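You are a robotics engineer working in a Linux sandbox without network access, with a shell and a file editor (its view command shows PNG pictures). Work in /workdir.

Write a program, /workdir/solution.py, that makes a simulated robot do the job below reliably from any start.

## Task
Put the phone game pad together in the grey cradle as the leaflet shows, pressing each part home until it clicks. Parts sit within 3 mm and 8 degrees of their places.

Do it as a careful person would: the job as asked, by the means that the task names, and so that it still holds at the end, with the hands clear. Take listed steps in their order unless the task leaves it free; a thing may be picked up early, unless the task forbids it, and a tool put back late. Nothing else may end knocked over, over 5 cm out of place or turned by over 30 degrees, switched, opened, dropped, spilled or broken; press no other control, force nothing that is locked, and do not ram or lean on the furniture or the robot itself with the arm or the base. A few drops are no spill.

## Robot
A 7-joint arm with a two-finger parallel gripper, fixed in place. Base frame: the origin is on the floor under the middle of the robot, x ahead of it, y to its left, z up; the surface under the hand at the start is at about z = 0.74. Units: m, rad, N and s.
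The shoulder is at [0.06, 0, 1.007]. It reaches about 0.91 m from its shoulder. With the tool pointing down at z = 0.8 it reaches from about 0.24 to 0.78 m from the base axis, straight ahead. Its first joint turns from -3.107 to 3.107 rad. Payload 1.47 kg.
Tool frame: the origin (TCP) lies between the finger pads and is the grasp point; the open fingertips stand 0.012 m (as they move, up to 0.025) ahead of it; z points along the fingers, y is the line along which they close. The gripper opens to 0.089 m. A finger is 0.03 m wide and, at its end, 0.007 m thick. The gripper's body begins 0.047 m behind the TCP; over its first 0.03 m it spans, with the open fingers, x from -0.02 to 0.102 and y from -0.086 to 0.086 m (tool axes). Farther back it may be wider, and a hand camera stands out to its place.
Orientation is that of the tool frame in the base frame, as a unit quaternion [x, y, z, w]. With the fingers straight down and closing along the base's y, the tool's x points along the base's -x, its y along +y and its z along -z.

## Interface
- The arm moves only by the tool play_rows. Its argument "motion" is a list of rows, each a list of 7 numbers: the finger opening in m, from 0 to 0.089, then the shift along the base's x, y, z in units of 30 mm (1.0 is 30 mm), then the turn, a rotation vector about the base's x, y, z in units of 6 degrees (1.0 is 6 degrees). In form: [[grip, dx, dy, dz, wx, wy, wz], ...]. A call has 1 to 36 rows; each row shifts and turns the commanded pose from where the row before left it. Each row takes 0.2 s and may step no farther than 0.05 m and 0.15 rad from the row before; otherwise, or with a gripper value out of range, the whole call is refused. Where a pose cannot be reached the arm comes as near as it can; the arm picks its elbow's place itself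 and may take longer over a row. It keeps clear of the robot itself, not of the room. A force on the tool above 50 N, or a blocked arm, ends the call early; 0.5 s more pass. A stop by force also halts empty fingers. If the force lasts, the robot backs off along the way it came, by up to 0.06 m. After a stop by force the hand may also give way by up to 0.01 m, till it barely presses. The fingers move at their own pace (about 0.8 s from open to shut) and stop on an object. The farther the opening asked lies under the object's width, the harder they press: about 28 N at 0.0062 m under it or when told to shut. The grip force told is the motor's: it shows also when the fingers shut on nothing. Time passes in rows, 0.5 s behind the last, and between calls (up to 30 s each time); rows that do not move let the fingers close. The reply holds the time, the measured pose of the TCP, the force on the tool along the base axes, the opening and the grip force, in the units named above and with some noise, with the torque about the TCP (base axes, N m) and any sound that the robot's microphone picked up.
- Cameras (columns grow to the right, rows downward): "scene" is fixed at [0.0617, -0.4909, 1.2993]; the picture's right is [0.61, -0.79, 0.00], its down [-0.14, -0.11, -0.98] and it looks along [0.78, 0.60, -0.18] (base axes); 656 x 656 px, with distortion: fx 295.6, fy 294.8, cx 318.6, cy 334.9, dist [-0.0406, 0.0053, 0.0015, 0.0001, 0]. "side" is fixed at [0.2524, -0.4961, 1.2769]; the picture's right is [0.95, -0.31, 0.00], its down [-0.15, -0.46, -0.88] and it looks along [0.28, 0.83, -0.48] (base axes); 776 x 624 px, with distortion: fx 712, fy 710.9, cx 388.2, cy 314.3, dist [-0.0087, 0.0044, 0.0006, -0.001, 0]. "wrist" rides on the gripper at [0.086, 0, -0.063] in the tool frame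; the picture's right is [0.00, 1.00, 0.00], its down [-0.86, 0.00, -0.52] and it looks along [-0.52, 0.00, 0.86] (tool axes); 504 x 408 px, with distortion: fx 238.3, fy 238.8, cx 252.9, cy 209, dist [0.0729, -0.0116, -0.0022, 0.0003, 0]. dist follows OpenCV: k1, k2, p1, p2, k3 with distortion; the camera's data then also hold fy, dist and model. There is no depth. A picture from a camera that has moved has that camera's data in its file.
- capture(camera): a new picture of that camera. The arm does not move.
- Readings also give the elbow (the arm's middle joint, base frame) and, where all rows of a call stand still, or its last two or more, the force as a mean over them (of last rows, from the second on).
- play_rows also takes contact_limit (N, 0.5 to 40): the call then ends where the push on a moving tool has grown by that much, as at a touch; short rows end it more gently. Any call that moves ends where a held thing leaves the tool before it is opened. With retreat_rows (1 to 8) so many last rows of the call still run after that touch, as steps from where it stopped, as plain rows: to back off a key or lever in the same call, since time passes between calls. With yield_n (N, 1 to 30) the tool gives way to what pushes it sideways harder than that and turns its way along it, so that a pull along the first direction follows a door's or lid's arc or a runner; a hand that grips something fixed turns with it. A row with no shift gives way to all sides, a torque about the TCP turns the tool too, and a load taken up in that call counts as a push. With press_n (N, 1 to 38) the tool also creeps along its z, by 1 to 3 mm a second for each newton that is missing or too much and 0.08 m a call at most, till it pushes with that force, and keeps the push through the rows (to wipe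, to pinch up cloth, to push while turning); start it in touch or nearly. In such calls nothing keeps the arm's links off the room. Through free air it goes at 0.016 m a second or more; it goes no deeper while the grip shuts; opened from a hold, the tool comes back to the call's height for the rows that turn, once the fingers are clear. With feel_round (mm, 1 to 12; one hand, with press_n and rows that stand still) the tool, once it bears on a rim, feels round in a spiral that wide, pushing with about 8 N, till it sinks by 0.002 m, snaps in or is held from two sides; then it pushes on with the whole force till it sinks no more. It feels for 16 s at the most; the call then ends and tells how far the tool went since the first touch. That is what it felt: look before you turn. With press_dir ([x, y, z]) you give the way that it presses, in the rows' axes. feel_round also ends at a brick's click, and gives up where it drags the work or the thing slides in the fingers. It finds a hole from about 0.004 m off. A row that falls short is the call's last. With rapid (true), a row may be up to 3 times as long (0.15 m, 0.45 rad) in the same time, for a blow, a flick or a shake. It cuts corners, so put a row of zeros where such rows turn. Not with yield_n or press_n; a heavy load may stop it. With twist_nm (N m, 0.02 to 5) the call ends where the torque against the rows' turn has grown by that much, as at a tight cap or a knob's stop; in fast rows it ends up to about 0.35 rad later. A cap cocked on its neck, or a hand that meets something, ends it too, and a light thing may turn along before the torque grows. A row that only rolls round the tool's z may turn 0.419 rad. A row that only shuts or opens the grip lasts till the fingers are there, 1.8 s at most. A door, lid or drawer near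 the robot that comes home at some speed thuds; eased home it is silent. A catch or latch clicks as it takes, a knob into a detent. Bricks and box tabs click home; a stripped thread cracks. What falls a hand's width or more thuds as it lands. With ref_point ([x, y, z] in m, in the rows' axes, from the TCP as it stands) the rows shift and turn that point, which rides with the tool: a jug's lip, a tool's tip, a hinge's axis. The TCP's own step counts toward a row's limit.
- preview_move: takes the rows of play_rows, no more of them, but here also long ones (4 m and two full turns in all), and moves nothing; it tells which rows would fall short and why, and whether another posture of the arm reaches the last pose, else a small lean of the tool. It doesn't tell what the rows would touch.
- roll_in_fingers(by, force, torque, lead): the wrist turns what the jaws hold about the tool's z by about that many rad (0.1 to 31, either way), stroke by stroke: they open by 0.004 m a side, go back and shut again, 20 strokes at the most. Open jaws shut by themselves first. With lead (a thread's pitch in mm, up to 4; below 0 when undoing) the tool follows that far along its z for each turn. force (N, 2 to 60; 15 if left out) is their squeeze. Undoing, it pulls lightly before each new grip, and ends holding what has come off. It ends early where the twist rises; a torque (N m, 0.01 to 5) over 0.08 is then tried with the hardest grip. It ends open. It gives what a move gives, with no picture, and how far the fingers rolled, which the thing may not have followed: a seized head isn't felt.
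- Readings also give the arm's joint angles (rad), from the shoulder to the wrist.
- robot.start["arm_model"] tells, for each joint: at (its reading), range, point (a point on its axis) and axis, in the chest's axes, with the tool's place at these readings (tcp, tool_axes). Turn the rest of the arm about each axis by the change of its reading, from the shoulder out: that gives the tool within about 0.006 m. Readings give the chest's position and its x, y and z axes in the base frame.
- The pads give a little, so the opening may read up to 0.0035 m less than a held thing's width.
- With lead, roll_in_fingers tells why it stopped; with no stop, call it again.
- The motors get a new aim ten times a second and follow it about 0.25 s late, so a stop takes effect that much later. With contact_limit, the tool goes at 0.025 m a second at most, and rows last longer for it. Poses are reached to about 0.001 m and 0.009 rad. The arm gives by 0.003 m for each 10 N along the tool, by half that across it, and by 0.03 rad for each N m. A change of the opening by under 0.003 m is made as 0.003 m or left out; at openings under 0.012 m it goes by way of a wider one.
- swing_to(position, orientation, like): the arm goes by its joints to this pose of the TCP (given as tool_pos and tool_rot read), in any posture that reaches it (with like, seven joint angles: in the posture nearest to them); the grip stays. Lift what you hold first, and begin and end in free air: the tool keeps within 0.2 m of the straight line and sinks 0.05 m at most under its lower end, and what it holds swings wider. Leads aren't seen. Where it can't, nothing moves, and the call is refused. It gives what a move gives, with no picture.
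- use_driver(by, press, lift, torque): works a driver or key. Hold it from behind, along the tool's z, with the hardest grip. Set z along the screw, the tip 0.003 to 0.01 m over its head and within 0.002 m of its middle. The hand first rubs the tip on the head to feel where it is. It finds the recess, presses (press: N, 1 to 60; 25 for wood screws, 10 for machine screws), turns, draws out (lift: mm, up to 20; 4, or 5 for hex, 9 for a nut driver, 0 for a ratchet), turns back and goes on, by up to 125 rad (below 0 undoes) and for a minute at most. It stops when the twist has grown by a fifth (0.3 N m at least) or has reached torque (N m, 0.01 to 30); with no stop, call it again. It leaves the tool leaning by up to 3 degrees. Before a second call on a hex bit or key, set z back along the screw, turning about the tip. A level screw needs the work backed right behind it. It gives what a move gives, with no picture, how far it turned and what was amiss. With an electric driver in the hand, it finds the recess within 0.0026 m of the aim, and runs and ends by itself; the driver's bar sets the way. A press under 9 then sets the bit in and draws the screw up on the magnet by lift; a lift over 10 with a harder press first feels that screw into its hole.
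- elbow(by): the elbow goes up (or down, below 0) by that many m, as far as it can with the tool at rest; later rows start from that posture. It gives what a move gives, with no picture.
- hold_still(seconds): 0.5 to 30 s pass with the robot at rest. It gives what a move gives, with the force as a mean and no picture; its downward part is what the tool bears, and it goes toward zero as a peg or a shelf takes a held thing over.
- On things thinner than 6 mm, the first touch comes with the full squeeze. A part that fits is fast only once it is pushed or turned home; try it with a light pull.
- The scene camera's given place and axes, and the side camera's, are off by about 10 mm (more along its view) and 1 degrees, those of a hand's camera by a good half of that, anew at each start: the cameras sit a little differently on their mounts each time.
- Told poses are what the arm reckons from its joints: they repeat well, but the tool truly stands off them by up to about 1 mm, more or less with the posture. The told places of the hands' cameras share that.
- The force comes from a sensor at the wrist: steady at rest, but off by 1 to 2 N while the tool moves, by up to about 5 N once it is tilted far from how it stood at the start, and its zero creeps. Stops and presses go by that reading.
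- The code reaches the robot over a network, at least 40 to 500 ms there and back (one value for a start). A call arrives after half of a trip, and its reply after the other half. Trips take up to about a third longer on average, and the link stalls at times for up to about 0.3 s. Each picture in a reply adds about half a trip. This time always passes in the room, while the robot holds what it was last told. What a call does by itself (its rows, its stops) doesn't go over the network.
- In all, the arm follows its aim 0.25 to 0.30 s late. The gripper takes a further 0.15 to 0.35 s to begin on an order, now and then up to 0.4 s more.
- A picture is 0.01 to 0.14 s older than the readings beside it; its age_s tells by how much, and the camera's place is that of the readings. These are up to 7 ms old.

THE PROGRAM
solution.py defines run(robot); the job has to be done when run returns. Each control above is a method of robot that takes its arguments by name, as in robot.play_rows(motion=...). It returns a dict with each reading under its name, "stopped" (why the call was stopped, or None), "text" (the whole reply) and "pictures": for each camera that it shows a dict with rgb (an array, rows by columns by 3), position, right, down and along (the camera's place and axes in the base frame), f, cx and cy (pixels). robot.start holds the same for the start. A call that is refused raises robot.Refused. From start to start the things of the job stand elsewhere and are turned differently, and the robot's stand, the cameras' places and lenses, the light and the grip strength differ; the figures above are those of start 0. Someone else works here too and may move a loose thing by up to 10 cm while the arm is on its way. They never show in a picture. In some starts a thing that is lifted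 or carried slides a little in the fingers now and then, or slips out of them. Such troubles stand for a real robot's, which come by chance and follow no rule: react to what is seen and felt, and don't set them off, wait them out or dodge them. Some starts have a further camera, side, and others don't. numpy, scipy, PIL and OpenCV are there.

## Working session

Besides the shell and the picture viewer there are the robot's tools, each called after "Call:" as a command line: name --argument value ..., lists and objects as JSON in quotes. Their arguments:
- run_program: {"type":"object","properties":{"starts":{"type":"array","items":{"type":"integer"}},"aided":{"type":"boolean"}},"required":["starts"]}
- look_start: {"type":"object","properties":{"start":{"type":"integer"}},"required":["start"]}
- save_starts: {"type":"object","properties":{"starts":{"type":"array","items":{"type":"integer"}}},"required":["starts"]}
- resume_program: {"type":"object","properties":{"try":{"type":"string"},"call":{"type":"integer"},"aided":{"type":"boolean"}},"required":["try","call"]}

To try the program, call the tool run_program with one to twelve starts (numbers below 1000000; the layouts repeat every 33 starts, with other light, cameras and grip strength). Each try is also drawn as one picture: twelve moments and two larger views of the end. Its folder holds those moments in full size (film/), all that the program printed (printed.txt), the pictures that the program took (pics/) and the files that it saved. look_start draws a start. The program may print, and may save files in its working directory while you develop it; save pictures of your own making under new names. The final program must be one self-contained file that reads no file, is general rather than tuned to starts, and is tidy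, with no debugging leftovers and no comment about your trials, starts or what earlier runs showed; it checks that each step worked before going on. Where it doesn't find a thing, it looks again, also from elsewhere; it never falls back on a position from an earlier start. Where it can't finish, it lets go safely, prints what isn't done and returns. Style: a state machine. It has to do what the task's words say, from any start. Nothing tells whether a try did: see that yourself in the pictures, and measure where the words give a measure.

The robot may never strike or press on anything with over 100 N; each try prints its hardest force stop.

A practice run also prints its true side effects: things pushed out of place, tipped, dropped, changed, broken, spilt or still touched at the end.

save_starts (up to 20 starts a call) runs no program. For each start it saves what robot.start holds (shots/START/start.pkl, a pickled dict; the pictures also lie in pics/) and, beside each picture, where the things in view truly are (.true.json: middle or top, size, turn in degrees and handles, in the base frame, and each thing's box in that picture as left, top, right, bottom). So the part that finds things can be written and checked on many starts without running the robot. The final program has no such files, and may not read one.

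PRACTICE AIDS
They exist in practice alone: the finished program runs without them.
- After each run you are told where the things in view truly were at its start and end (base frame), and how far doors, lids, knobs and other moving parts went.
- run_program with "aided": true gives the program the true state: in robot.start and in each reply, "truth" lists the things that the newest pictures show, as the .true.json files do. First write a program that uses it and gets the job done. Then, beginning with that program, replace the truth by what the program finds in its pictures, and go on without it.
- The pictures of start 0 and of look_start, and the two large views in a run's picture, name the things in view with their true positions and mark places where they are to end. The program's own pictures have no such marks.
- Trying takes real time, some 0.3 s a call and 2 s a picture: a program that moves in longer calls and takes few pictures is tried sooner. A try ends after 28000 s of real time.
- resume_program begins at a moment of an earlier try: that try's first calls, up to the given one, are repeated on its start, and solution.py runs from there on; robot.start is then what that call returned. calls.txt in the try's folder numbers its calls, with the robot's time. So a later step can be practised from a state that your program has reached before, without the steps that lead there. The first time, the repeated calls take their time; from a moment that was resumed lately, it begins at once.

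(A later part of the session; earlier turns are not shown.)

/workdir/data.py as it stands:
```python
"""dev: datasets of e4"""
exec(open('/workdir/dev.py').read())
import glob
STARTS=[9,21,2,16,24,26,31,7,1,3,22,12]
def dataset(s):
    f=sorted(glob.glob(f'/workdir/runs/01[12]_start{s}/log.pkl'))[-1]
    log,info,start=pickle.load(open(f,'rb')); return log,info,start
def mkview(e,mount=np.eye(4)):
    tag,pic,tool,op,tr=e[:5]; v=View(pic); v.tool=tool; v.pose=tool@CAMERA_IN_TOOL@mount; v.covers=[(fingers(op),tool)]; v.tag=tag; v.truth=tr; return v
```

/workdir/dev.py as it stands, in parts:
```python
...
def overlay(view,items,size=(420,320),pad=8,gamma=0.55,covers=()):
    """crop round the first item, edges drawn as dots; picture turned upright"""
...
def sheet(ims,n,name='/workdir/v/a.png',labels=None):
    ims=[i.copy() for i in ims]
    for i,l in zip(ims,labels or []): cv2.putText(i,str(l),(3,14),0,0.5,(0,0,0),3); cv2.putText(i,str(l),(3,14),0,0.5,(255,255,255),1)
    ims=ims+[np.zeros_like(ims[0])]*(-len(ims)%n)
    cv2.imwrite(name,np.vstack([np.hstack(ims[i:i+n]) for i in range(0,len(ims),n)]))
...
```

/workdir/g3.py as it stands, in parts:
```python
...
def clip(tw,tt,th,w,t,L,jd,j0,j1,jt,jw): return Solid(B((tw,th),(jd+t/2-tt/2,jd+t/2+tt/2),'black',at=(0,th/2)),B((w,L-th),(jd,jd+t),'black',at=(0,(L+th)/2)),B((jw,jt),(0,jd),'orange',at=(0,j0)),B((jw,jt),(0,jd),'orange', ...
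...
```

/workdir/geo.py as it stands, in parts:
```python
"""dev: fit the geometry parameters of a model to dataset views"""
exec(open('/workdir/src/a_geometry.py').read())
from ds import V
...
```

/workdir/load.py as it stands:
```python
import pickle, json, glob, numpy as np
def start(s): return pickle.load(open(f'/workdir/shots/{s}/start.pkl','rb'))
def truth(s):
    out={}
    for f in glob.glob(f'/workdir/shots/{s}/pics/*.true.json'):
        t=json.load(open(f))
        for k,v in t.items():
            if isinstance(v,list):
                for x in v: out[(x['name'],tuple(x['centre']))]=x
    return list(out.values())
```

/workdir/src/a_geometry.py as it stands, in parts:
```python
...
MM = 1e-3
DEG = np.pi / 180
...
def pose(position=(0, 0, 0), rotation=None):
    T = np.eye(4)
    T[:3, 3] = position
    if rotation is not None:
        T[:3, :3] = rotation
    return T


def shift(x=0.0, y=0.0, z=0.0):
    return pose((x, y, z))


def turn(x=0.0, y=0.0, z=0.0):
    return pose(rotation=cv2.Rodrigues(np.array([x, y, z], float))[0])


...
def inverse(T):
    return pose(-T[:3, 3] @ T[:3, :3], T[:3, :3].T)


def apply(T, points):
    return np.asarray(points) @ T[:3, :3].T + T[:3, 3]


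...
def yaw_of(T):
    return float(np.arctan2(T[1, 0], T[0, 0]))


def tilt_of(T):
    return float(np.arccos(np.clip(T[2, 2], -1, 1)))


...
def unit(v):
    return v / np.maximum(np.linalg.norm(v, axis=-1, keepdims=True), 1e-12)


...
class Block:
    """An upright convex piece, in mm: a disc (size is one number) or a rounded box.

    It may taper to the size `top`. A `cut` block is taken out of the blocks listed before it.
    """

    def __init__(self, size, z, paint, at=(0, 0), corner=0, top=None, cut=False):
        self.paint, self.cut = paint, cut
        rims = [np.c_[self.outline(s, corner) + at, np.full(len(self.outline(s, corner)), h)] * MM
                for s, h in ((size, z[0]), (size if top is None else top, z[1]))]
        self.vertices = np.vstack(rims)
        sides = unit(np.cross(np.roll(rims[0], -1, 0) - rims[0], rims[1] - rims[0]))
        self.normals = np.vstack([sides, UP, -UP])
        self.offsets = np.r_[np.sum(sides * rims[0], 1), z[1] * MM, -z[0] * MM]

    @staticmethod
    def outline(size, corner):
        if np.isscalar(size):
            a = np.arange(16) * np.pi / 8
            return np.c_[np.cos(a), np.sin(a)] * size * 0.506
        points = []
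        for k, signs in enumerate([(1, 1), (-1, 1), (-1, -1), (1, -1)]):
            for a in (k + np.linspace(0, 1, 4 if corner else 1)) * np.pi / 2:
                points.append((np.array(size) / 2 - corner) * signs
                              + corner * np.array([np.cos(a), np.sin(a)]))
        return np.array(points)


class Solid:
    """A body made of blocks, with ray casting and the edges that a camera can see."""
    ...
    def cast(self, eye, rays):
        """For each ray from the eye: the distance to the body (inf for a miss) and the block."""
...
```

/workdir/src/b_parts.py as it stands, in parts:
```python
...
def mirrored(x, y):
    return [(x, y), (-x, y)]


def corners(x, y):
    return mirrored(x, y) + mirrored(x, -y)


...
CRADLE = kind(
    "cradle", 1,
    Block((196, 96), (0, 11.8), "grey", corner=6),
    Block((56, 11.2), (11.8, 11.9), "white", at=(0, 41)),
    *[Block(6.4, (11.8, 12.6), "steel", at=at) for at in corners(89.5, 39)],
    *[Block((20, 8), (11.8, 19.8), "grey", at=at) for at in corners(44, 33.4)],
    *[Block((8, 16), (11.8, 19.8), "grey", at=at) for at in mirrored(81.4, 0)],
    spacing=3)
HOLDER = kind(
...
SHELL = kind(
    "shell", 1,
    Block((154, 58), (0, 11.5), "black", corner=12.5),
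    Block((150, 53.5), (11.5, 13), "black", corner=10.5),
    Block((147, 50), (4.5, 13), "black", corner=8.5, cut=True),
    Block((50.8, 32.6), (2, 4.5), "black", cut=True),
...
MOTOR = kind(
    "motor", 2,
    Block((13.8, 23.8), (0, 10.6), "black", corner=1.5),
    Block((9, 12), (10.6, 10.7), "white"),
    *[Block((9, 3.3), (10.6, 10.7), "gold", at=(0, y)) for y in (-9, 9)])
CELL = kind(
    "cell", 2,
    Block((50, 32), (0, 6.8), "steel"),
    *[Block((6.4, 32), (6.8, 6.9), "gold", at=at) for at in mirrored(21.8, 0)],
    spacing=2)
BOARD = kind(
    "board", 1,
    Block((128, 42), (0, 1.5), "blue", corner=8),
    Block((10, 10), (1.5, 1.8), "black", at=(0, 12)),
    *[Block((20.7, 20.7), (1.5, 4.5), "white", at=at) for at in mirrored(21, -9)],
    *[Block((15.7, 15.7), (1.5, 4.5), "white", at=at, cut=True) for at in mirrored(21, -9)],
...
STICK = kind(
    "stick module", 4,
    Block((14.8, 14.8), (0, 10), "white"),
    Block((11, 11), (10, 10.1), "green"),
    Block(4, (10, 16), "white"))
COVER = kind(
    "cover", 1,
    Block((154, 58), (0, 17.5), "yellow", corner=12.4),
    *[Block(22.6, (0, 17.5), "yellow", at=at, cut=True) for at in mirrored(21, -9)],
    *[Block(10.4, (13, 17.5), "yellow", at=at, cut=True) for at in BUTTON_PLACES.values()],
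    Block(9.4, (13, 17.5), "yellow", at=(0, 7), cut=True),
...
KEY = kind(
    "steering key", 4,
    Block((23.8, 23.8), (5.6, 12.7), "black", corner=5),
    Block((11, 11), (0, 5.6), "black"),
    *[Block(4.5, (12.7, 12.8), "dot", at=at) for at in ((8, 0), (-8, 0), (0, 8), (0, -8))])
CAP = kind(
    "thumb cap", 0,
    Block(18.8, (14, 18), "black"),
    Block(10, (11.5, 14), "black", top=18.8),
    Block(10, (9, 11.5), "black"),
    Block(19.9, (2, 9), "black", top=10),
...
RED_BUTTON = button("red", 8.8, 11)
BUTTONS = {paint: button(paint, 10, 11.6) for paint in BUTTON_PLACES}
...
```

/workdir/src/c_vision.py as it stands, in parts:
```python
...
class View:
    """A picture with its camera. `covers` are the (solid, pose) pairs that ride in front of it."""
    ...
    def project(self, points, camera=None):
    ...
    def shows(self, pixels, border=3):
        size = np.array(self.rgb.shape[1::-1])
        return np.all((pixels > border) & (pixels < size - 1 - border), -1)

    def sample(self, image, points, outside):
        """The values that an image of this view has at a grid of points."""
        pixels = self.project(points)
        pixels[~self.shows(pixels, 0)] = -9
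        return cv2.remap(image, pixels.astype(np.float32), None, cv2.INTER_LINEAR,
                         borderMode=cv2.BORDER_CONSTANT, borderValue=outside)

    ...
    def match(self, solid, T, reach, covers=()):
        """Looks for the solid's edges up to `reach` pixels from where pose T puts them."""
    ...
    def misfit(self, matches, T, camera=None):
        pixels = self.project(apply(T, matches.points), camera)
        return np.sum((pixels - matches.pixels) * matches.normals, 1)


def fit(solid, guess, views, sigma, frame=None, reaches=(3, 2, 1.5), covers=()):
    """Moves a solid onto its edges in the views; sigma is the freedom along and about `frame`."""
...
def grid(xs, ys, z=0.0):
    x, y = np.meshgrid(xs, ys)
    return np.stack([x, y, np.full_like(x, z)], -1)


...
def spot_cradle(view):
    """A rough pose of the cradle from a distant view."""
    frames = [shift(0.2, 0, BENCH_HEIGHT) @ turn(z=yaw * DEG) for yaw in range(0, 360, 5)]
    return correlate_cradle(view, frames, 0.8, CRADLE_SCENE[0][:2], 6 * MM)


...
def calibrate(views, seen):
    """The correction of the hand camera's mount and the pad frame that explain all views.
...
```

```bash
cd /workdir && cat > t2.py <<'EOF'
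exec(open('data.py').read())
cal=pickle.load(open('calib.pkl','rb'))
def cradle(p):
    L,W,H,z0,lw,lh,ly,sd,sx,sy,sh,bx,by,bl,bw,bh,ex,el,ew=p
    return Solid(Block((L,W),(z0,H),"grey",corner=6),Block((lw,lh),(H,H+.1),"white",at=(0,ly)),*[Block(sd,(H,H+sh),"steel",at=at) for at in corners(sx,sy)],
      *[Block((bl,bw),(H,H+bh),"grey",at=at) for at in corners(bx,by)],*[Block((ew,el),(H,H+bh),"grey",at=at) for at in mirrored(ex,0)],spacing=3)
S=CRADLE.solid
rows={}
nb=np.cumsum([0]+[len(b.vertices) for b in S.blocks])
for s in STARTS:
    log,info,st=dataset(s); mount,pad,_=cal[s]
    for vi,e in enumerate(log[:9]):
        v=mkview(e,mount); m=v.match(S,pad,2); r=v.misfit(m,pad)
        P=m.points; px=v.project(apply(pad,P))
        # outward sign: away from block centre
        for p,ri,n,q in zip(P,r,m.normals,px):
            z=p[2]*1000
            if abs(p[0])>0.0945 or abs(p[1])>0.0475: name='base '+('top' if z>11 else 'bot' if z<1 else 'up')+(' x' if abs(p[0])>0.0975 else ' y' if abs(p[1])>0.0475 else ' c'); c=np.array([0,0,p[2]])
            elif abs(p[0])<0.029: name='label '+('x' if abs(p[0])>0.0279 else 'y+' if p[1]>0.041 else 'y-'); c=np.array([0,0.041,p[2]])
            elif abs(p[0])>0.0855 and abs(p[1])>0.03: name='screw'; c=np.array([np.sign(p[0])*.0895,np.sign(p[1])*.039,p[2]])
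            elif abs(p[0])<0.06: name='blk '+('top' if z>19.7 else 'bot' if z<11.9 else 'up')+(' in' if abs(p[1])<0.0295 else ' out' if abs(p[1])>0.0373 else ' side'); c=np.array([np.sign(p[0])*.044,np.sign(p[1])*.0334,p[2]])
            else: name='end '+('top' if z>19.7 else 'bot' if z<11.9 else 'up')+(' in' if abs(p[0])<0.0775 else ' out' if abs(p[0])>0.0853 else ' side'); c=np.array([np.sign(p[0])*.0814,0,p[2]])
            d=unit(c-p)
            if name.startswith('base') and name[-1] in 'xy': d=np.array([-np.sign(p[0]),0,0]) if name[-1]=='x' else np.array([0,-np.sign(p[1]),0])
            sg=np.sign((v.project(apply(pad,p+d*1e-3))-q)@n)
            eye=apply(inverse(pad),v.eye); near=(eye-p)[:2]@d[:2]<0
            rows.setdefault(name+(' near' if near else ' far'),[]).append(ri*sg)
for k in sorted(rows):
    r=np.array(rows[k]); 
    if len(r)>100: print(f'{k:22s}',len(r),np.percentile(r,[10,25,50,75,90]).round(2))
log,info,st=dataset(24); mount,pad,_=cal[24]
ims=[overlay(mkview(log[i],mount),[(Solid(Block((110,96),(0,20),'a',at=(45,0))),pad)][:0]+[(S,pad)],size=(1400,560),gamma=0.6) for i in (4,7)]
sheet(ims,1)
EOF
OMP_NUM_THREADS=1 python t2.py
```

```text
base bot x near        393 [-1.26 -0.89 -0.33  0.35  0.8 ]
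base bot y near        970 [-0.66 -0.29  0.06  0.46  0.92]
base top c far         432 [-0.56 -0.32 -0.15  0.09  0.3 ]
base top x far         4111 [-0.5  -0.29 -0.08  0.13  0.39]
base top x near        663 [-0.87 -0.38 -0.07  0.3   0.96]
base top y far         9472 [-0.61 -0.26 -0.07  0.1   0.26]
base top y near        2931 [-0.3  -0.05  0.24  0.53  0.76]
base up c near         120 [-0.81 -0.53  0.16  0.66  1.31]
blk bot in far         570 [-1.58 -1.11 -0.21  0.16  0.46]
blk bot in near        1499 [-1.62 -0.91 -0.21  0.05  0.28]
blk bot out far        109 [-1.72 -0.23  0.04  0.22  0.57]
blk bot out near       410 [-0.62 -0.27 -0.02  0.2   0.46]
blk bot side near      975 [-0.73 -0.46 -0.19  0.    0.2 ]
blk top in far         876 [-1.74 -1.1   0.04  0.8   1.38]
blk top in near        1524 [-1.69 -0.72  0.75  1.25  1.76]
blk top out far        1647 [-0.18 -0.01  0.16  0.33  0.49]
blk top out near       992 [-0.25 -0.01  0.17  0.34  0.55]
blk top side far       1217 [-0.82 -0.37  0.01  0.3   0.6 ]
blk top side near      1084 [-0.37 -0.08  0.23  0.54  0.9 ]
blk up in far          433 [-1.35 -0.65 -0.1   0.28  0.59]
blk up in near         318 [-0.64 -0.33 -0.15  0.09  0.33]
blk up out far         170 [-0.98 -0.47  0.02  0.3   0.55]
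blk up out near        557 [-0.5  -0.23 -0.01  0.22  0.49]
end bot in far         125 [-1.07 -0.38 -0.1   0.16  0.37]
end bot in near        663 [-0.58 -0.34 -0.15  0.1   0.27]
end bot out near       129 [-1.07 -0.86 -0.45 -0.06  0.32]
end bot side near      336 [-0.53 -0.31 -0.09  0.07  0.32]
end top in far         200 [-1.93 -1.08 -0.09  0.99  1.68]
end top in near        611 [-1.3  -0.7   0.97  1.65  1.95]
end top out far        659 [-0.31 -0.11  0.11  0.31  0.58]
end top out near       237 [-0.76 -0.47 -0.07  0.34  0.62]
end top side far       582 [-0.72 -0.24  0.03  0.27  0.51]
end top side near      474 [-0.23 -0.04  0.21  0.46  0.85]
end up in far          194 [-0.88 -0.45 -0.15  0.07  0.38]
end up in near         305 [-0.42 -0.25 -0.07  0.13  0.34]
end up out near        319 [-0.56 -0.27  0.01  0.3   0.59]
label x far            856 [-0.14  0.04  0.19  0.36  0.48]
label x near           716 [-0.44 -0.17  0.07  0.32  0.53]
label y+ far           2612 [-0.02  0.14  0.34  0.52  0.73]
label y+ near          1490 [-0.16  0.03  0.25  0.45  0.7 ]
label y- far           1764 [-0.19 -0.06  0.1   0.24  0.39]
label y- near          2057 [-0.2  -0.06  0.1   0.26  0.44]
screw far              1602 [-1.36 -0.62 -0.01  0.49  1.13]
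screw near             2867 [-1.21 -0.71 -0.19  0.28  0.69]
```

View /workdir/v/a.png

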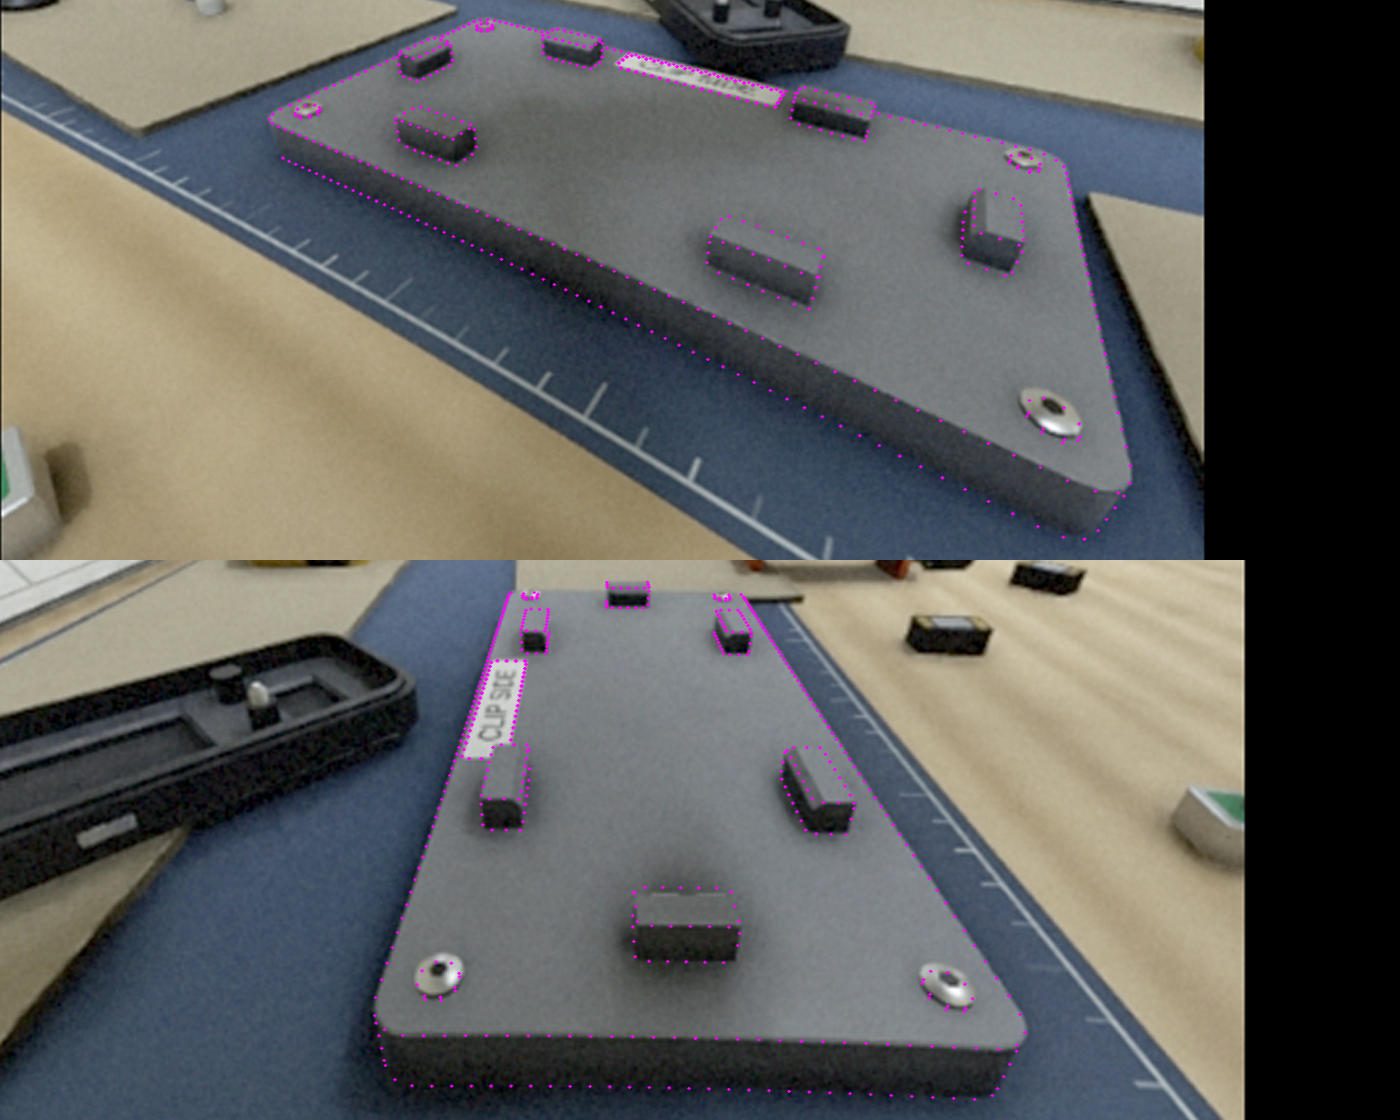

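```bash
cd /workdir && python - <<'EOF'
s=open('src/a_geometry.py').read()
s=s.replace('''    It may taper to the size `top`. A `cut` block is taken out of the blocks listed before it.
    """

    def __init__(self, size, z, paint, at=(0, 0), corner=0, top=None, cut=False):
        self.paint, self.cut = paint, cut
        rims = [np.c_[self.outline(s, corner) + at, np.full(len(self.outline(s, corner)), h)] * MM
                for s, h in ((size, z[0]), (size if top is None else top, z[1]))]
''','''    It may taper to the size `top`, which `skew` sets off. A `cut` block is taken out of the
    blocks listed before it.
    """

    def __init__(self, size, z, paint, at=(0, 0), corner=0, top=None, skew=(0, 0), cut=False):
        self.paint, self.cut = paint, cut
        rims = self.outline(size, corner), self.outline(size if top is None else top, corner) + skew
        rims = [np.c_[rim + at, np.full(len(rim), height)] * MM for rim, height in zip(rims, z)]
''')
open('src/a_geometry.py','w').write(s)
s=open('src/b_parts.py').read()
s=s.replace('''    Block((56, 11.2), (11.8, 11.9), "white", at=(0, 41)),
    *[Block(6.4, (11.8, 12.6), "steel", at=at) for at in corners(89.5, 39)],
    *[Block((20, 8), (11.8, 19.8), "grey", at=at) for at in corners(44, 33.4)],
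    *[Block((8, 16), (11.8, 19.8), "grey", at=at) for at in mirrored(81.4, 0)],
''','''    Block((56.2, 11.4), (11.8, 11.95), "white", at=(0, 41.05)),
    *[Block(6.4, (11.8, 12.6), "steel", at=at) for at in corners(89.5, 39)],
    *[Block((20, 8), (11.8, 17.6), "grey", at=at) for at in corners(44, 33.5)],
    *[Block((20, 8), (17.6, 20), "grey", at=at, top=(20, 5.6), skew=(0, np.copysign(1.2, at[1])))
      for at in corners(44, 33.5)],
    *[Block((8, 16), (11.8, 17.6), "grey", at=at) for at in mirrored(81.5, 0)],
    *[Block((8, 16), (17.6, 20), "grey", at=at, top=(5.6, 16), skew=(np.copysign(1.2, at[0]), 0))
      for at in mirrored(81.5, 0)],
''')
open('src/b_parts.py','w').write(s)
EOF
cat > t1.py <<'EOF'
exec(open('data.py').read())
cal=pickle.load(open('calib.pkl','rb'))
out={}
for s in STARTS:
    log,info,st=dataset(s); m0,p0,_=cal[s]
    views=[mkview(e) for e in log[:9]]
    seen=[inverse(m0@inverse(v.pose)@inverse(np.eye(4)))@np.eye(4) for v in views]
    seen=[v.pose@inverse(v.pose@m0)@p0 for v in views]
    mount,pad,err=calibrate(views,seen); out[s]=(mount,pad,seen)
    print(s,pad[:3,3].round(4),round(yaw_of(pad)/DEG,2),round(tilt_of(pad),4),(mount[:3,3]*1000).round(1),round(err,3))
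pickle.dump(out,open('calib.pkl','wb'))
EOF
OMP_NUM_THREADS=1 python t1.py; sed -i 's/^log,info,st=dataset(24).*//; s/^ims=.*//; s/^sheet.*//; s/z>19.7/z>19.9/g' t2.py; OMP_NUM_THREADS=1 python t2.py | grep -E "top|label"
```

```text
9 [0.5498 0.3205 0.7399] -90.17 0.0003 [-0.5  3.2  2. ] 0.23
21 [ 0.65   -0.2688  0.7395] -135.23 0.0006 [4.4 3.3 2.1] 0.246
2 [0.5496 0.12   0.7397] -89.85 0.0005 [-3.9 -0.6 -0.7] 0.215
16 [0.5501 0.02   0.7386] -90.1 0.001 [-1.6  1.3 13. ] 0.224
24 [ 0.22   -0.5005  0.7403] -179.95 0.0005 [ 8.   1.1 -0.7] 0.214
26 [0.5509 0.269  0.7401] -90.06 0.0004 [-0.3 -1.6 -5.6] 0.246
31 [0.5502 0.1199 0.7407] -90.24 0.0005 [ 7.  -2.9  7.7] 0.213
7 [0.5999 0.1703 0.7404] -89.99 0.0003 [-3.   5.9  0.6] 0.306
1 [ 0.2706 -0.4998  0.739 ] 179.95 0.0002 [ 1.5  3.7 -5.6] 0.201
3 [0.5507 0.0209 0.7383] -89.72 0.0002 [-6.4  1.9 -1. ] 0.274
22 [0.5165 0.4025 0.7397] -45.18 0.0003 [-8.1 -0.7  5.2] 0.239
12 [0.5499 0.1704 0.741 ] -90.24 0.0006 [-4.8  3.9  2.7] 0.233
base top c far         433 [-0.5  -0.25 -0.07  0.17  0.41]
base top x far         4107 [-0.43 -0.22 -0.01  0.21  0.48]
base top x near        663 [-0.79 -0.33 -0.03  0.32  0.92]
base top y far         9487 [-0.56 -0.21 -0.02  0.15  0.32]
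base top y near        2944 [-0.25 -0.    0.26  0.52  0.74]
blk top out far        1648 [-0.37 -0.21 -0.04  0.13  0.3 ]
blk top out near       995 [-0.34 -0.1   0.11  0.3   0.48]
blk top side far       1932 [-0.37 -0.03  0.38  0.77  1.05]
blk top side near      2036 [-0.02  0.29  0.63  0.92  1.16]
end top out far        657 [-0.5  -0.3  -0.08  0.13  0.38]
end top out near       238 [-0.62 -0.37 -0.1   0.21  0.56]
end top side far       722 [-0.32 -0.07  0.22  0.78  1.32]
end top side near      828 [-0.29  0.14  0.46  0.77  1.13]
label x far            851 [-0.22 -0.09  0.07  0.27  0.43]
label x near           714 [-0.51 -0.25 -0.03  0.22  0.43]
label y+ far           2622 [-0.2  -0.01  0.22  0.43  0.63]
label y+ near          1476 [-0.33 -0.15  0.08  0.3   0.54]
label y- far           1760 [-0.31 -0.16 -0.    0.14  0.29]
label y- near          2055 [-0.32 -0.17 -0.    0.17  0.37]
```

```bash
cd /workdir && sed -i 's/(11.8, 17.6)/(11.8, 18.2)/; s/(17.6, 20)/(18.2, 20)/; s/top=(20, 5.6), skew=(0, np.copysign(1.2/top=(20, 6.2), skew=(0, np.copysign(0.9/; s/top=(5.6, 16), skew=(np.copysign(1.2/top=(6.2, 16), skew=(np.copysign(0.9/' src/b_parts.py && cat >> data.py <<'EOF'
CAL=pickle.load(open('/workdir/calib.pkl','rb'))
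TRUTHKIND={'pad shell':SHELL,'rumble motor':MOTOR,'pouch cell':CELL,'pad circuit board':BOARD,'stick module':STICK,'pad cover':COVER,'steering key':KEY,'thumb cap':CAP,'red button':RED_BUTTON,**{k+' button':v for k,v in BUTTONS.items()}}
def views_of(s):
    log,info,st=dataset(s); mount,pad,_=CAL[s]; return [mkview(e,mount) for e in log],pad,st
EOF
cat > t1.py <<'EOF'
exec(open('data.py').read())
ims=[]
for s in (9,16,31,22):
    V,pad,st=views_of(s); G=apply(pad,grid(np.arange(-0.44,0.44,0.00125),np.arange(0.28,-0.34,-0.00125),0.008))
    acc=np.zeros(G.shape,np.float32); best=np.zeros(G.shape[:2]); 
    for v in V:
        if v.tag!='survey': continue
        im=v.sample(v.rgb,G,(-1,-1,-1)); d=G-v.eye; c=-d[...,2]/np.linalg.norm(d,axis=2)
        ok=(im[...,0]>=0)&(v.project(G)[...,1]<250)&(c>best); acc[ok]=im[ok]; best[ok]=c[ok]
    ims.append(acc[...,::-1].astype(np.uint8)); 
    g=[np.median(v.sample(v.rgb,apply(pad,grid(np.linspace(-0.06,0.06,9),np.linspace(-0.02,0.02,5),0.012)),(np.nan,)*3).reshape(-1,3),0).round() for v in V[:21]]
    print(s,[x.astype(int).tolist() for x in g if not np.isnan(x[0])])
sheet(ims,2,labels=(9,16,31,22))
EOF
OMP_NUM_THREADS=1 python t1.py
```

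```text
9 [[80, 91, 105], [71, 80, 94], [79, 89, 105], [86, 98, 116], [55, 61, 66], [58, 63, 67], [70, 78, 87], [116, 131, 152], [108, 122, 143], [116, 133, 154], [9, 9, 7], [82, 92, 108]]
16 [[63, 66, 69], [68, 72, 77], [67, 70, 72], [78, 81, 84], [54, 55, 53], [70, 74, 77], [89, 95, 102], [79, 83, 88], [85, 90, 94], [106, 112, 119], [11, 8, 5], [79, 84, 89]]
31 [[94, 97, 103], [102, 105, 111], [119, 122, 129], [116, 120, 129], [86, 85, 84], [99, 101, 102], [104, 108, 114], [124, 128, 136], [119, 124, 132], [130, 135, 144], [120, 124, 133], [112, 116, 123]]
22 [[71, 79, 91], [65, 72, 82], [55, 60, 62], [63, 69, 76], [48, 50, 51], [71, 78, 84], [75, 83, 94], [78, 87, 98], [66, 71, 80], [82, 90, 103], [85, 93, 107]]
```

View /workdir/v/a.png

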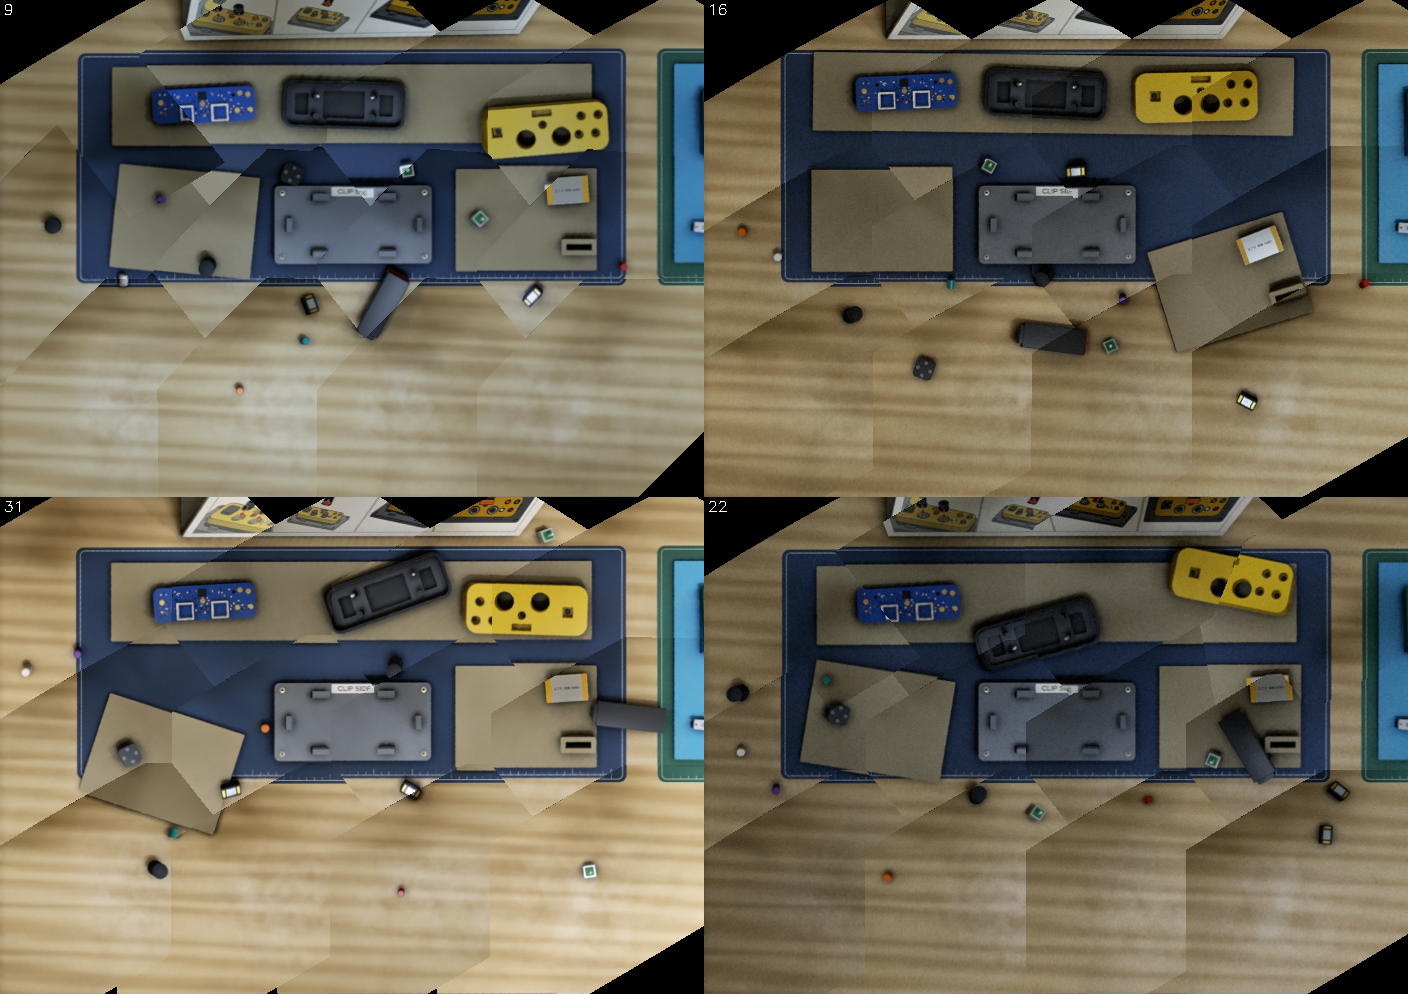

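```bash
cd /workdir && cat > t3.py <<'EOF'
exec(open('data.py').read())
def grey_of(V,pad):
    G=apply(pad,grid(np.linspace(-0.07,0.07,15),np.linspace(-0.025,0.025,6),0.012))
    return np.nanmedian(np.vstack([v.sample(v.rgb,G,(np.nan,)*3).reshape(-1,3) for v in V[:9]]),0)
def rays_of(v,px):
    K=np.array([[v.focus[0],0,v.middle[0]],[0,v.focus[1],v.middle[1]],[0,0,1]])
    u=cv2.undistortPoints(px.astype(np.float32)[:,None],K,v.dist)[:,0]; return unit(np.c_[u,np.ones(len(u))])@v.pose[:3,:3].T
data={}; poses={}
for s in STARTS:
    V,pad,st=views_of(s); grey=grey_of(V,pad); print(s,grey)
    for v in V:
        if v.tag=='calib' or v.tag=='first': continue
        mask=np.ones(v.rgb.shape[:2],np.uint8); mask[245:]=0
        for t in v.truth:
            k=TRUTHKIND.get(t['name']); c=v.project(np.array(t['centre'])); d=np.linalg.norm(v.eye-t['centre'])
            cv2.circle(mask,tuple(int(x) for x in c),int(np.linalg.norm(t['size'])/2/d*238*1.25+4),0,-1)
            if k is None or t['tilt']>2 or not v.shows(c,15) or c[1]>240 or d>0.36: continue
            T=shift(*t['centre'][:2],t['foot_top_z'][0])@turn(z=t['yaw']*DEG)
            T=fit(k.solid,T,[v],[1e-3,1e-3,1e-5,1e-5,1e-5,1e-3]).pose
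            b=v.project(apply(T,k.solid.hull)); lo=np.maximum(b.min(0).astype(int)-1,0); hi=np.minimum(b.max(0).astype(int)+2,(503,245))
            if (hi<=lo+3).any(): continue
            px=np.stack(np.meshgrid(np.arange(lo[0],hi[0]),np.arange(lo[1],hi[1])),-1); R=rays_of(v,px.reshape(-1,2))
            dep,blk=k.solid.cast(apply(inverse(T),v.eye),R@T[:3,:3]); P=k.solid.paints[blk].reshape(px.shape[:2])
            for p in set(P.ravel())-{''}:
                m=cv2.erode((P==p).astype(np.uint8),np.ones((3,3),np.uint8),borderValue=0)>0
                col=v.rgb[px[m][:,1],px[m][:,0]]/grey
                if len(col): data.setdefault((k.name if p in('white','black','gold') else '')+' '+p,[]).append(col[np.random.randint(len(col),size=40)])
        if v.tag=='survey':
            px=np.argwhere(mask)[np.random.randint(mask.sum(),size=600)][:,::-1]; R=rays_of(v,px); X=apply(inverse(pad),v.eye+R*((0.74-v.eye[2])/R[:,2])[:,None])
            ok=(np.abs(X[:,0])<0.38)&(X[:,1]<0.22)&(X[:,1]>-0.3)&~((np.abs(X[:,0])<0.11)&(np.abs(X[:,1])<0.06))
            data.setdefault('bg',[]).append(v.rgb[px[ok,1],px[ok,0]]/grey)
data={k:np.vstack(v) for k,v in data.items()}; pickle.dump(data,open('paints.pkl','wb'))
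EOF
OMP_NUM_THREADS=1 python t3.py
cat > t4.py <<'EOF'
exec(open('dev.py').read())
data=pickle.load(open('paints.pkl','rb')); ims=[];lab=[]
def feat(c):
    l=np.log(c+0.12); return l[:,0]-l[:,2], l[:,1]-(l[:,0]+l[:,2])/2, l.mean(1)
for k in sorted(data):
    im=np.full((360,200,3),255,np.uint8)
    for c,col in((data['bg'][::8],None),(data[k][np.random.randint(len(data[k]),size=2500)],1)):
        a,b,L=feat(c)
        for x,y1,y2,cc in zip(100+a*36,90-b*55,270-L*38,c):
            cc=(200,200,200) if col is None else tuple(int(q) for q in np.clip(cc[::-1]*110,0,220))
            im[int(np.clip(y1,0,179)),int(np.clip(x,0,199))]=cc; im[int(np.clip(y2,180,359)),int(np.clip(x,0,199))]=cc
    im[90,::4]=im[270,::4]=0; im[::4,100]=0; im[180]=0; im[:,0]=0; ims.append(im); lab.append(k)
    a,b,L=feat(data[k]); print(f'{k:22s}',*[np.percentile(q,[3,20,50,80,97]).round(2) for q in(a,b,L)])
sheet(ims,7,labels=lab)
EOF
python t4.py
```

```text
9 [75.2188 85.0898 99.5   ]
21 [82.04   79.0225 78.2383]
2 [81.8833 86.709  95.4355]
16 [68.7402 71.7134 74.8125]
24 [75.9531 81.5547 85.3721]
26 [ 78.4961  92.2036 101.4531]
31 [103.0137 105.9922 111.4375]
7 [64.916  68.0488 67.3052]
1 [82.7471 89.8906 96.2402]
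3 [84.8789 90.5713 89.5083]
22 [63.3804 69.6484 78.0625]
12 [74.7598 81.1045 90.1035]
 blue                  [-1.43 -1.27 -1.12 -0.87 -0.22] [-0.14 -0.1  -0.06 -0.03  0.01] [-0.77 -0.51 -0.31 -0.16  0.28]
 dot                   [-0.04 -0.02  0.01  0.05  0.15] [-0.02 -0.01 -0.    0.01  0.04] [-0.49 -0.03  0.23  0.38  0.52]
 green                 [-0.52 -0.38 -0.24 -0.14 -0.01] [0.13 0.34 0.55 0.71 0.83] [-0.7  -0.4  -0.18  0.13  0.51]
 orange                [0.74 1.32 1.69 1.93 2.22] [-0.15 -0.01  0.09  0.18  0.26] [-1.19 -0.85 -0.17  0.18  0.57]
 purple                [-0.53 -0.3  -0.22 -0.08  0.26] [-0.8  -0.69 -0.59 -0.39 -0.09] [-1.69 -1.12 -0.28  0.06  0.47]
 red                   [0.42 1.08 1.49 1.71 1.91] [-0.81 -0.67 -0.54 -0.36 -0.16] [-1.56 -1.14 -0.5  -0.14  0.56]
 steel                 [0.02 0.08 0.14 0.2  0.26] [-0.01  0.01  0.02  0.04  0.06] [-0.15  0.26  0.51  0.77  1.11]
 teal                  [-1.32 -1.07 -0.82 -0.38  0.14] [0.2  0.36 0.51 0.62 0.74] [-1.48 -1.01 -0.36 -0.04  0.46]
 yellow                [0.54 1.25 1.44 1.65 1.98] [0.06 0.42 0.5  0.58 0.7 ] [-1.24  0.01  0.27  0.38  0.47]
bg                     [-0.52 -0.15  0.4   0.52  0.64] [-0.05  0.    0.07  0.09  0.11] [-0.7  -0.18  0.39  0.58  0.73]
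board black            [-0.73 -0.28 -0.03  0.08  0.2 ] [-0.14 -0.06 -0.01  0.03  0.09] [-1.56 -1.31 -1.1  -0.91 -0.72]
board gold             [0.55 0.8  1.   1.26 1.61] [0.09 0.18 0.26 0.36 0.49] [-0.06  0.11  0.27  0.41  0.62]
board white            [-0.02  0.05  0.1   0.14  0.19] [-0.02 -0.    0.01  0.02  0.04] [0.07 0.51 0.69 0.83 0.94]
cell gold              [0.45 0.78 1.21 1.53 1.77] [0.08 0.18 0.36 0.47 0.57] [-0.05  0.17  0.39  0.59  0.78]
motor black            [-0.17 -0.03  0.1   0.32  0.78] [-0.1  -0.03  0.02  0.08  0.21] [-2.04 -1.83 -1.37 -0.89 -0.34]
motor gold             [0.31 0.79 1.05 1.3  1.55] [0.08 0.23 0.3  0.38 0.47] [-0.52 -0.23  0.12  0.56  1.06]
motor white            [-0.07 -0.02  0.03  0.09  0.18] [-0.03 -0.01  0.01  0.02  0.03] [0.23 0.41 0.63 0.97 1.18]
shell black            [-0.17 -0.07 -0.03  0.04  0.17] [-0.07 -0.02  0.    0.03  0.08] [-1.88 -1.23 -0.75 -0.47 -0.19]
steering key black     [-0.06 -0.02  0.03  0.14  0.43] [-0.04 -0.01  0.01  0.03  0.09] [-1.62 -1.04 -0.58 -0.22  0.19]
stick module white     [-0.46 -0.01  0.1   0.24  0.46] [-0.04  0.01  0.03  0.06  0.12] [-1.04 -0.25  0.25  0.56  0.9 ]
thumb cap black        [-0.12 -0.06 -0.    0.11  0.35] [-0.06 -0.02  0.01  0.04  0.11] [-1.88 -1.5  -0.92 -0.54 -0.32]
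white button white     [0.01 0.08 0.14 0.22 0.41] [-0.01  0.01  0.02  0.04  0.08] [-0.63  0.03  0.68  0.87  1.03]
```

View /workdir/v/a.png

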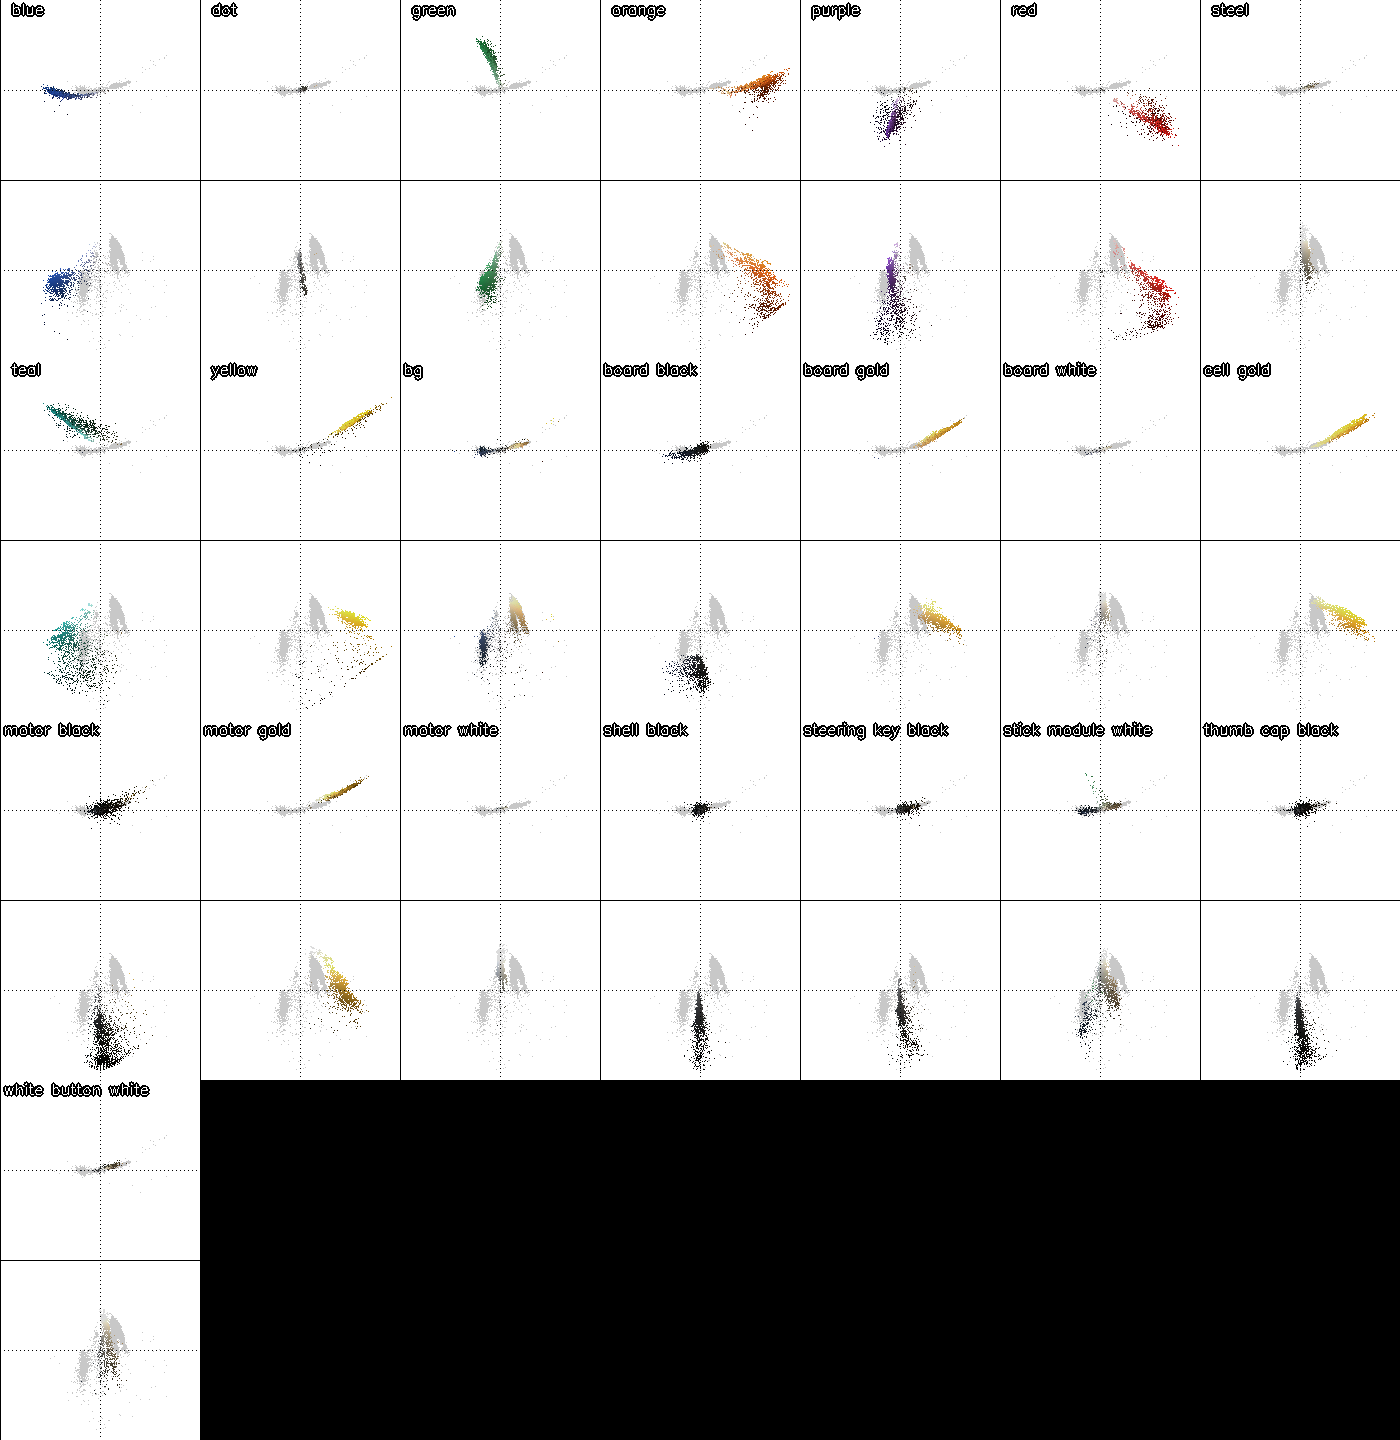

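```bash
cd /workdir && cat > t5.py <<'EOF'
exec(open('data.py').read())
from load import start,truth
im=np.full((760,1000,3),255,np.uint8); out=[]
for s in range(33):
    st=start(s); pad=spot_cradle(View(st['pictures']['scene'])).pose
    if s in CAL: pad=CAL[s][1]
    row=[]
    for t in truth(s):
        if t['name'] not in TRUTHKIND: continue
        p=apply(inverse(pad),t['centre']); big=t['size'][0]>0.1
        cv2.circle(im,(int(500+p[0]*1000),int(380-p[1]*1000)),4 if big else 2,(0,0,255) if big else (0,0,0),-1)
        r=np.hypot(*t['centre'][:2])
        if p[1]>0.19 or p[0]>0.36 or p[0]<-0.39 or p[1]<-0.24 or r<0.33 or (r>0.76 and not big) or t['tilt']>2: row.append(f"{t['name'].split()[0][:6]}{'*' if 'butt' in t['name'] else t['name'].split()[-1][:3]}({p[0]:.2f},{p[1]:.2f}) r{r:.2f} t{t['tilt']:.0f}")
    print(s,pad[:2,3].round(2),row)
cv2.rectangle(im,(180,170),(845,450),(255,0,0),1); cv2.imwrite('v/a.png',im)
EOF
OMP_NUM_THREADS=1 python t5.py
```

```text
0 [0.55 0.35] ['red*(0.37,-0.08) r0.47 t0', 'orange*(-0.34,0.01) r0.89 t0', 'thumbcap(-0.29,0.06) r0.89 t0']
1 [ 0.27 -0.5 ] ['stickmod(-0.13,-0.01) r0.63 t19']
2 [0.55 0.12] ['red*(-0.09,-0.06) r0.53 t90']
3 [0.55 0.02] ['red*(0.36,0.08) r0.72 t0', 'thumbcap(-0.30,-0.07) r0.58 t17']
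4 [0.58 0.22] ['padcov(0.27,0.17) r0.75 t3', 'thumbcap(-0.38,0.07) r0.88 t0']
5 [0.5  0.01] ['padshe(-0.06,0.20) r0.71 t0', 'padboa(-0.24,0.20) r0.74 t0', 'stickmod(-0.13,0.06) r0.58 t14', 'padcov(0.13,0.21) r0.72 t0']
6 [0.58 0.28] ['stickmod(0.38,-0.03) r0.56 t0', 'steerikey(-0.38,-0.01) r0.87 t0']
7 [0.6  0.17] ['rumblemot(0.21,0.08) r0.68 t90', 'white*(-0.25,0.04) r0.77 t0']
8 [0.54 0.28] ['rumblemot(-0.11,0.06) r0.72 t10', 'steerikey(-0.31,0.01) r0.81 t38']
9 [0.55 0.32] ['padcov(0.24,0.12) r0.67 t4', 'purple*(-0.24,0.03) r0.81 t0', 'white*(-0.29,-0.07) r0.77 t90', 'thumbcap(-0.37,-0.00) r0.89 t0']
10 [0.52 0.13] ['stickmod(0.41,-0.10) r0.51 t0', 'thumbcap(-0.32,0.14) r0.80 t0']
11 [0.54 0.23] ['purple*(-0.26,0.05) r0.77 t0']
12 [0.55 0.17] ['steerikey(-0.38,0.02) r0.79 t0']
13 [0.6  0.15] ['teal*(-0.28,0.05) r0.78 t0', 'thumbcap(-0.38,0.05) r0.84 t0']
14 [0.57 0.25] ['rumblemot(0.26,-0.08) r0.49 t14', 'red*(0.37,0.13) r0.71 t0', 'teal*(-0.36,0.01) r0.84 t0']
15 [0.58 0.2 ] ['rumblemot(0.36,-0.01) r0.59 t0', 'stickmod(0.39,-0.05) r0.56 t0', 'steerikey(-0.24,-0.25) r0.55 t0', 'orange*(-0.29,0.05) r0.80 t0']
16 [0.55 0.02] ['red*(0.39,-0.07) r0.60 t0', 'orange*(-0.39,-0.01) r0.68 t0', 'teal*(-0.13,-0.08) r0.50 t90']
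17 [0.55 0.21] ['thumbcap(-0.16,-0.09) r0.59 t17']
18 [ 0.58 -0.01] ['rumblemot(0.39,0.03) r0.73 t0', 'orange*(-0.30,0.16) r0.80 t0']
19 [ 0.52 -0.1 ] ['stickmod(0.28,0.26) r0.87 t0']
20 [0.59 0.11] ['rumblemot(0.39,-0.14) r0.53 t0', 'thumbcap(-0.38,0.00) r0.77 t0']
21 [ 0.65 -0.27] ['stickmod(-0.04,0.06) r0.77 t0', 'red*(0.37,-0.04) r0.61 t0', 'orange*(-0.18,0.00) r0.79 t0', 'teal*(-0.15,-0.00) r0.77 t0', 'purple*(-0.32,0.03) r0.90 t90', 'thumbcap(-0.22,-0.26) r0.62 t0']
22 [0.52 0.4 ] ['pouchcel(0.27,0.04) r0.77 t0', 'white*(-0.39,-0.04) r0.69 t0', 'thumbcap(-0.40,0.03) r0.76 t0']
23 [0.56 0.09] []
24 [ 0.22 -0.5 ] ['rumblemot(0.14,-0.20) r0.32 t0', 'red*(0.22,-0.18) r0.32 t0', 'orange*(-0.22,0.08) r0.73 t90', 'thumbcap(-0.36,0.09) r0.82 t0']
25 [0.56 0.2 ] ['orange*(-0.38,-0.01) r0.80 t0', 'purple*(-0.41,-0.09) r0.77 t0', 'thumbcap(-0.35,0.16) r0.91 t0']
26 [0.55 0.27] ['orange*(-0.39,-0.09) r0.81 t0', 'teal*(-0.14,-0.04) r0.66 t90']
27 [0.54 0.29] ['stickmod(0.35,0.24) r0.78 t0', 'white*(-0.30,0.10) r0.87 t0', 'thumbcap(-0.26,0.04) r0.80 t0', 'thumbcap(-0.35,0.05) r0.87 t0']
28 [0.6  0.14] []
29 [0.54 0.02] ['red*(0.37,0.11) r0.73 t0', 'purple*(-0.32,0.15) r0.78 t0']
30 [0.55 0.11] ['rumblemot(0.17,-0.06) r0.49 t15', 'purple*(-0.34,0.08) r0.78 t0', 'white*(-0.40,-0.08) r0.69 t0']
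31 [0.55 0.12] ['rumblemot(-0.15,-0.09) r0.54 t15', 'stickmod(0.24,0.23) r0.79 t0', 'teal*(-0.22,-0.14) r0.54 t90', 'purple*(-0.34,0.09) r0.79 t0', 'white*(-0.41,0.06) r0.81 t0']
32 [ 0.28 -0.51] ['teal*(-0.36,0.05) r0.85 t0', 'white*(-0.35,-0.01) r0.80 t0']
```

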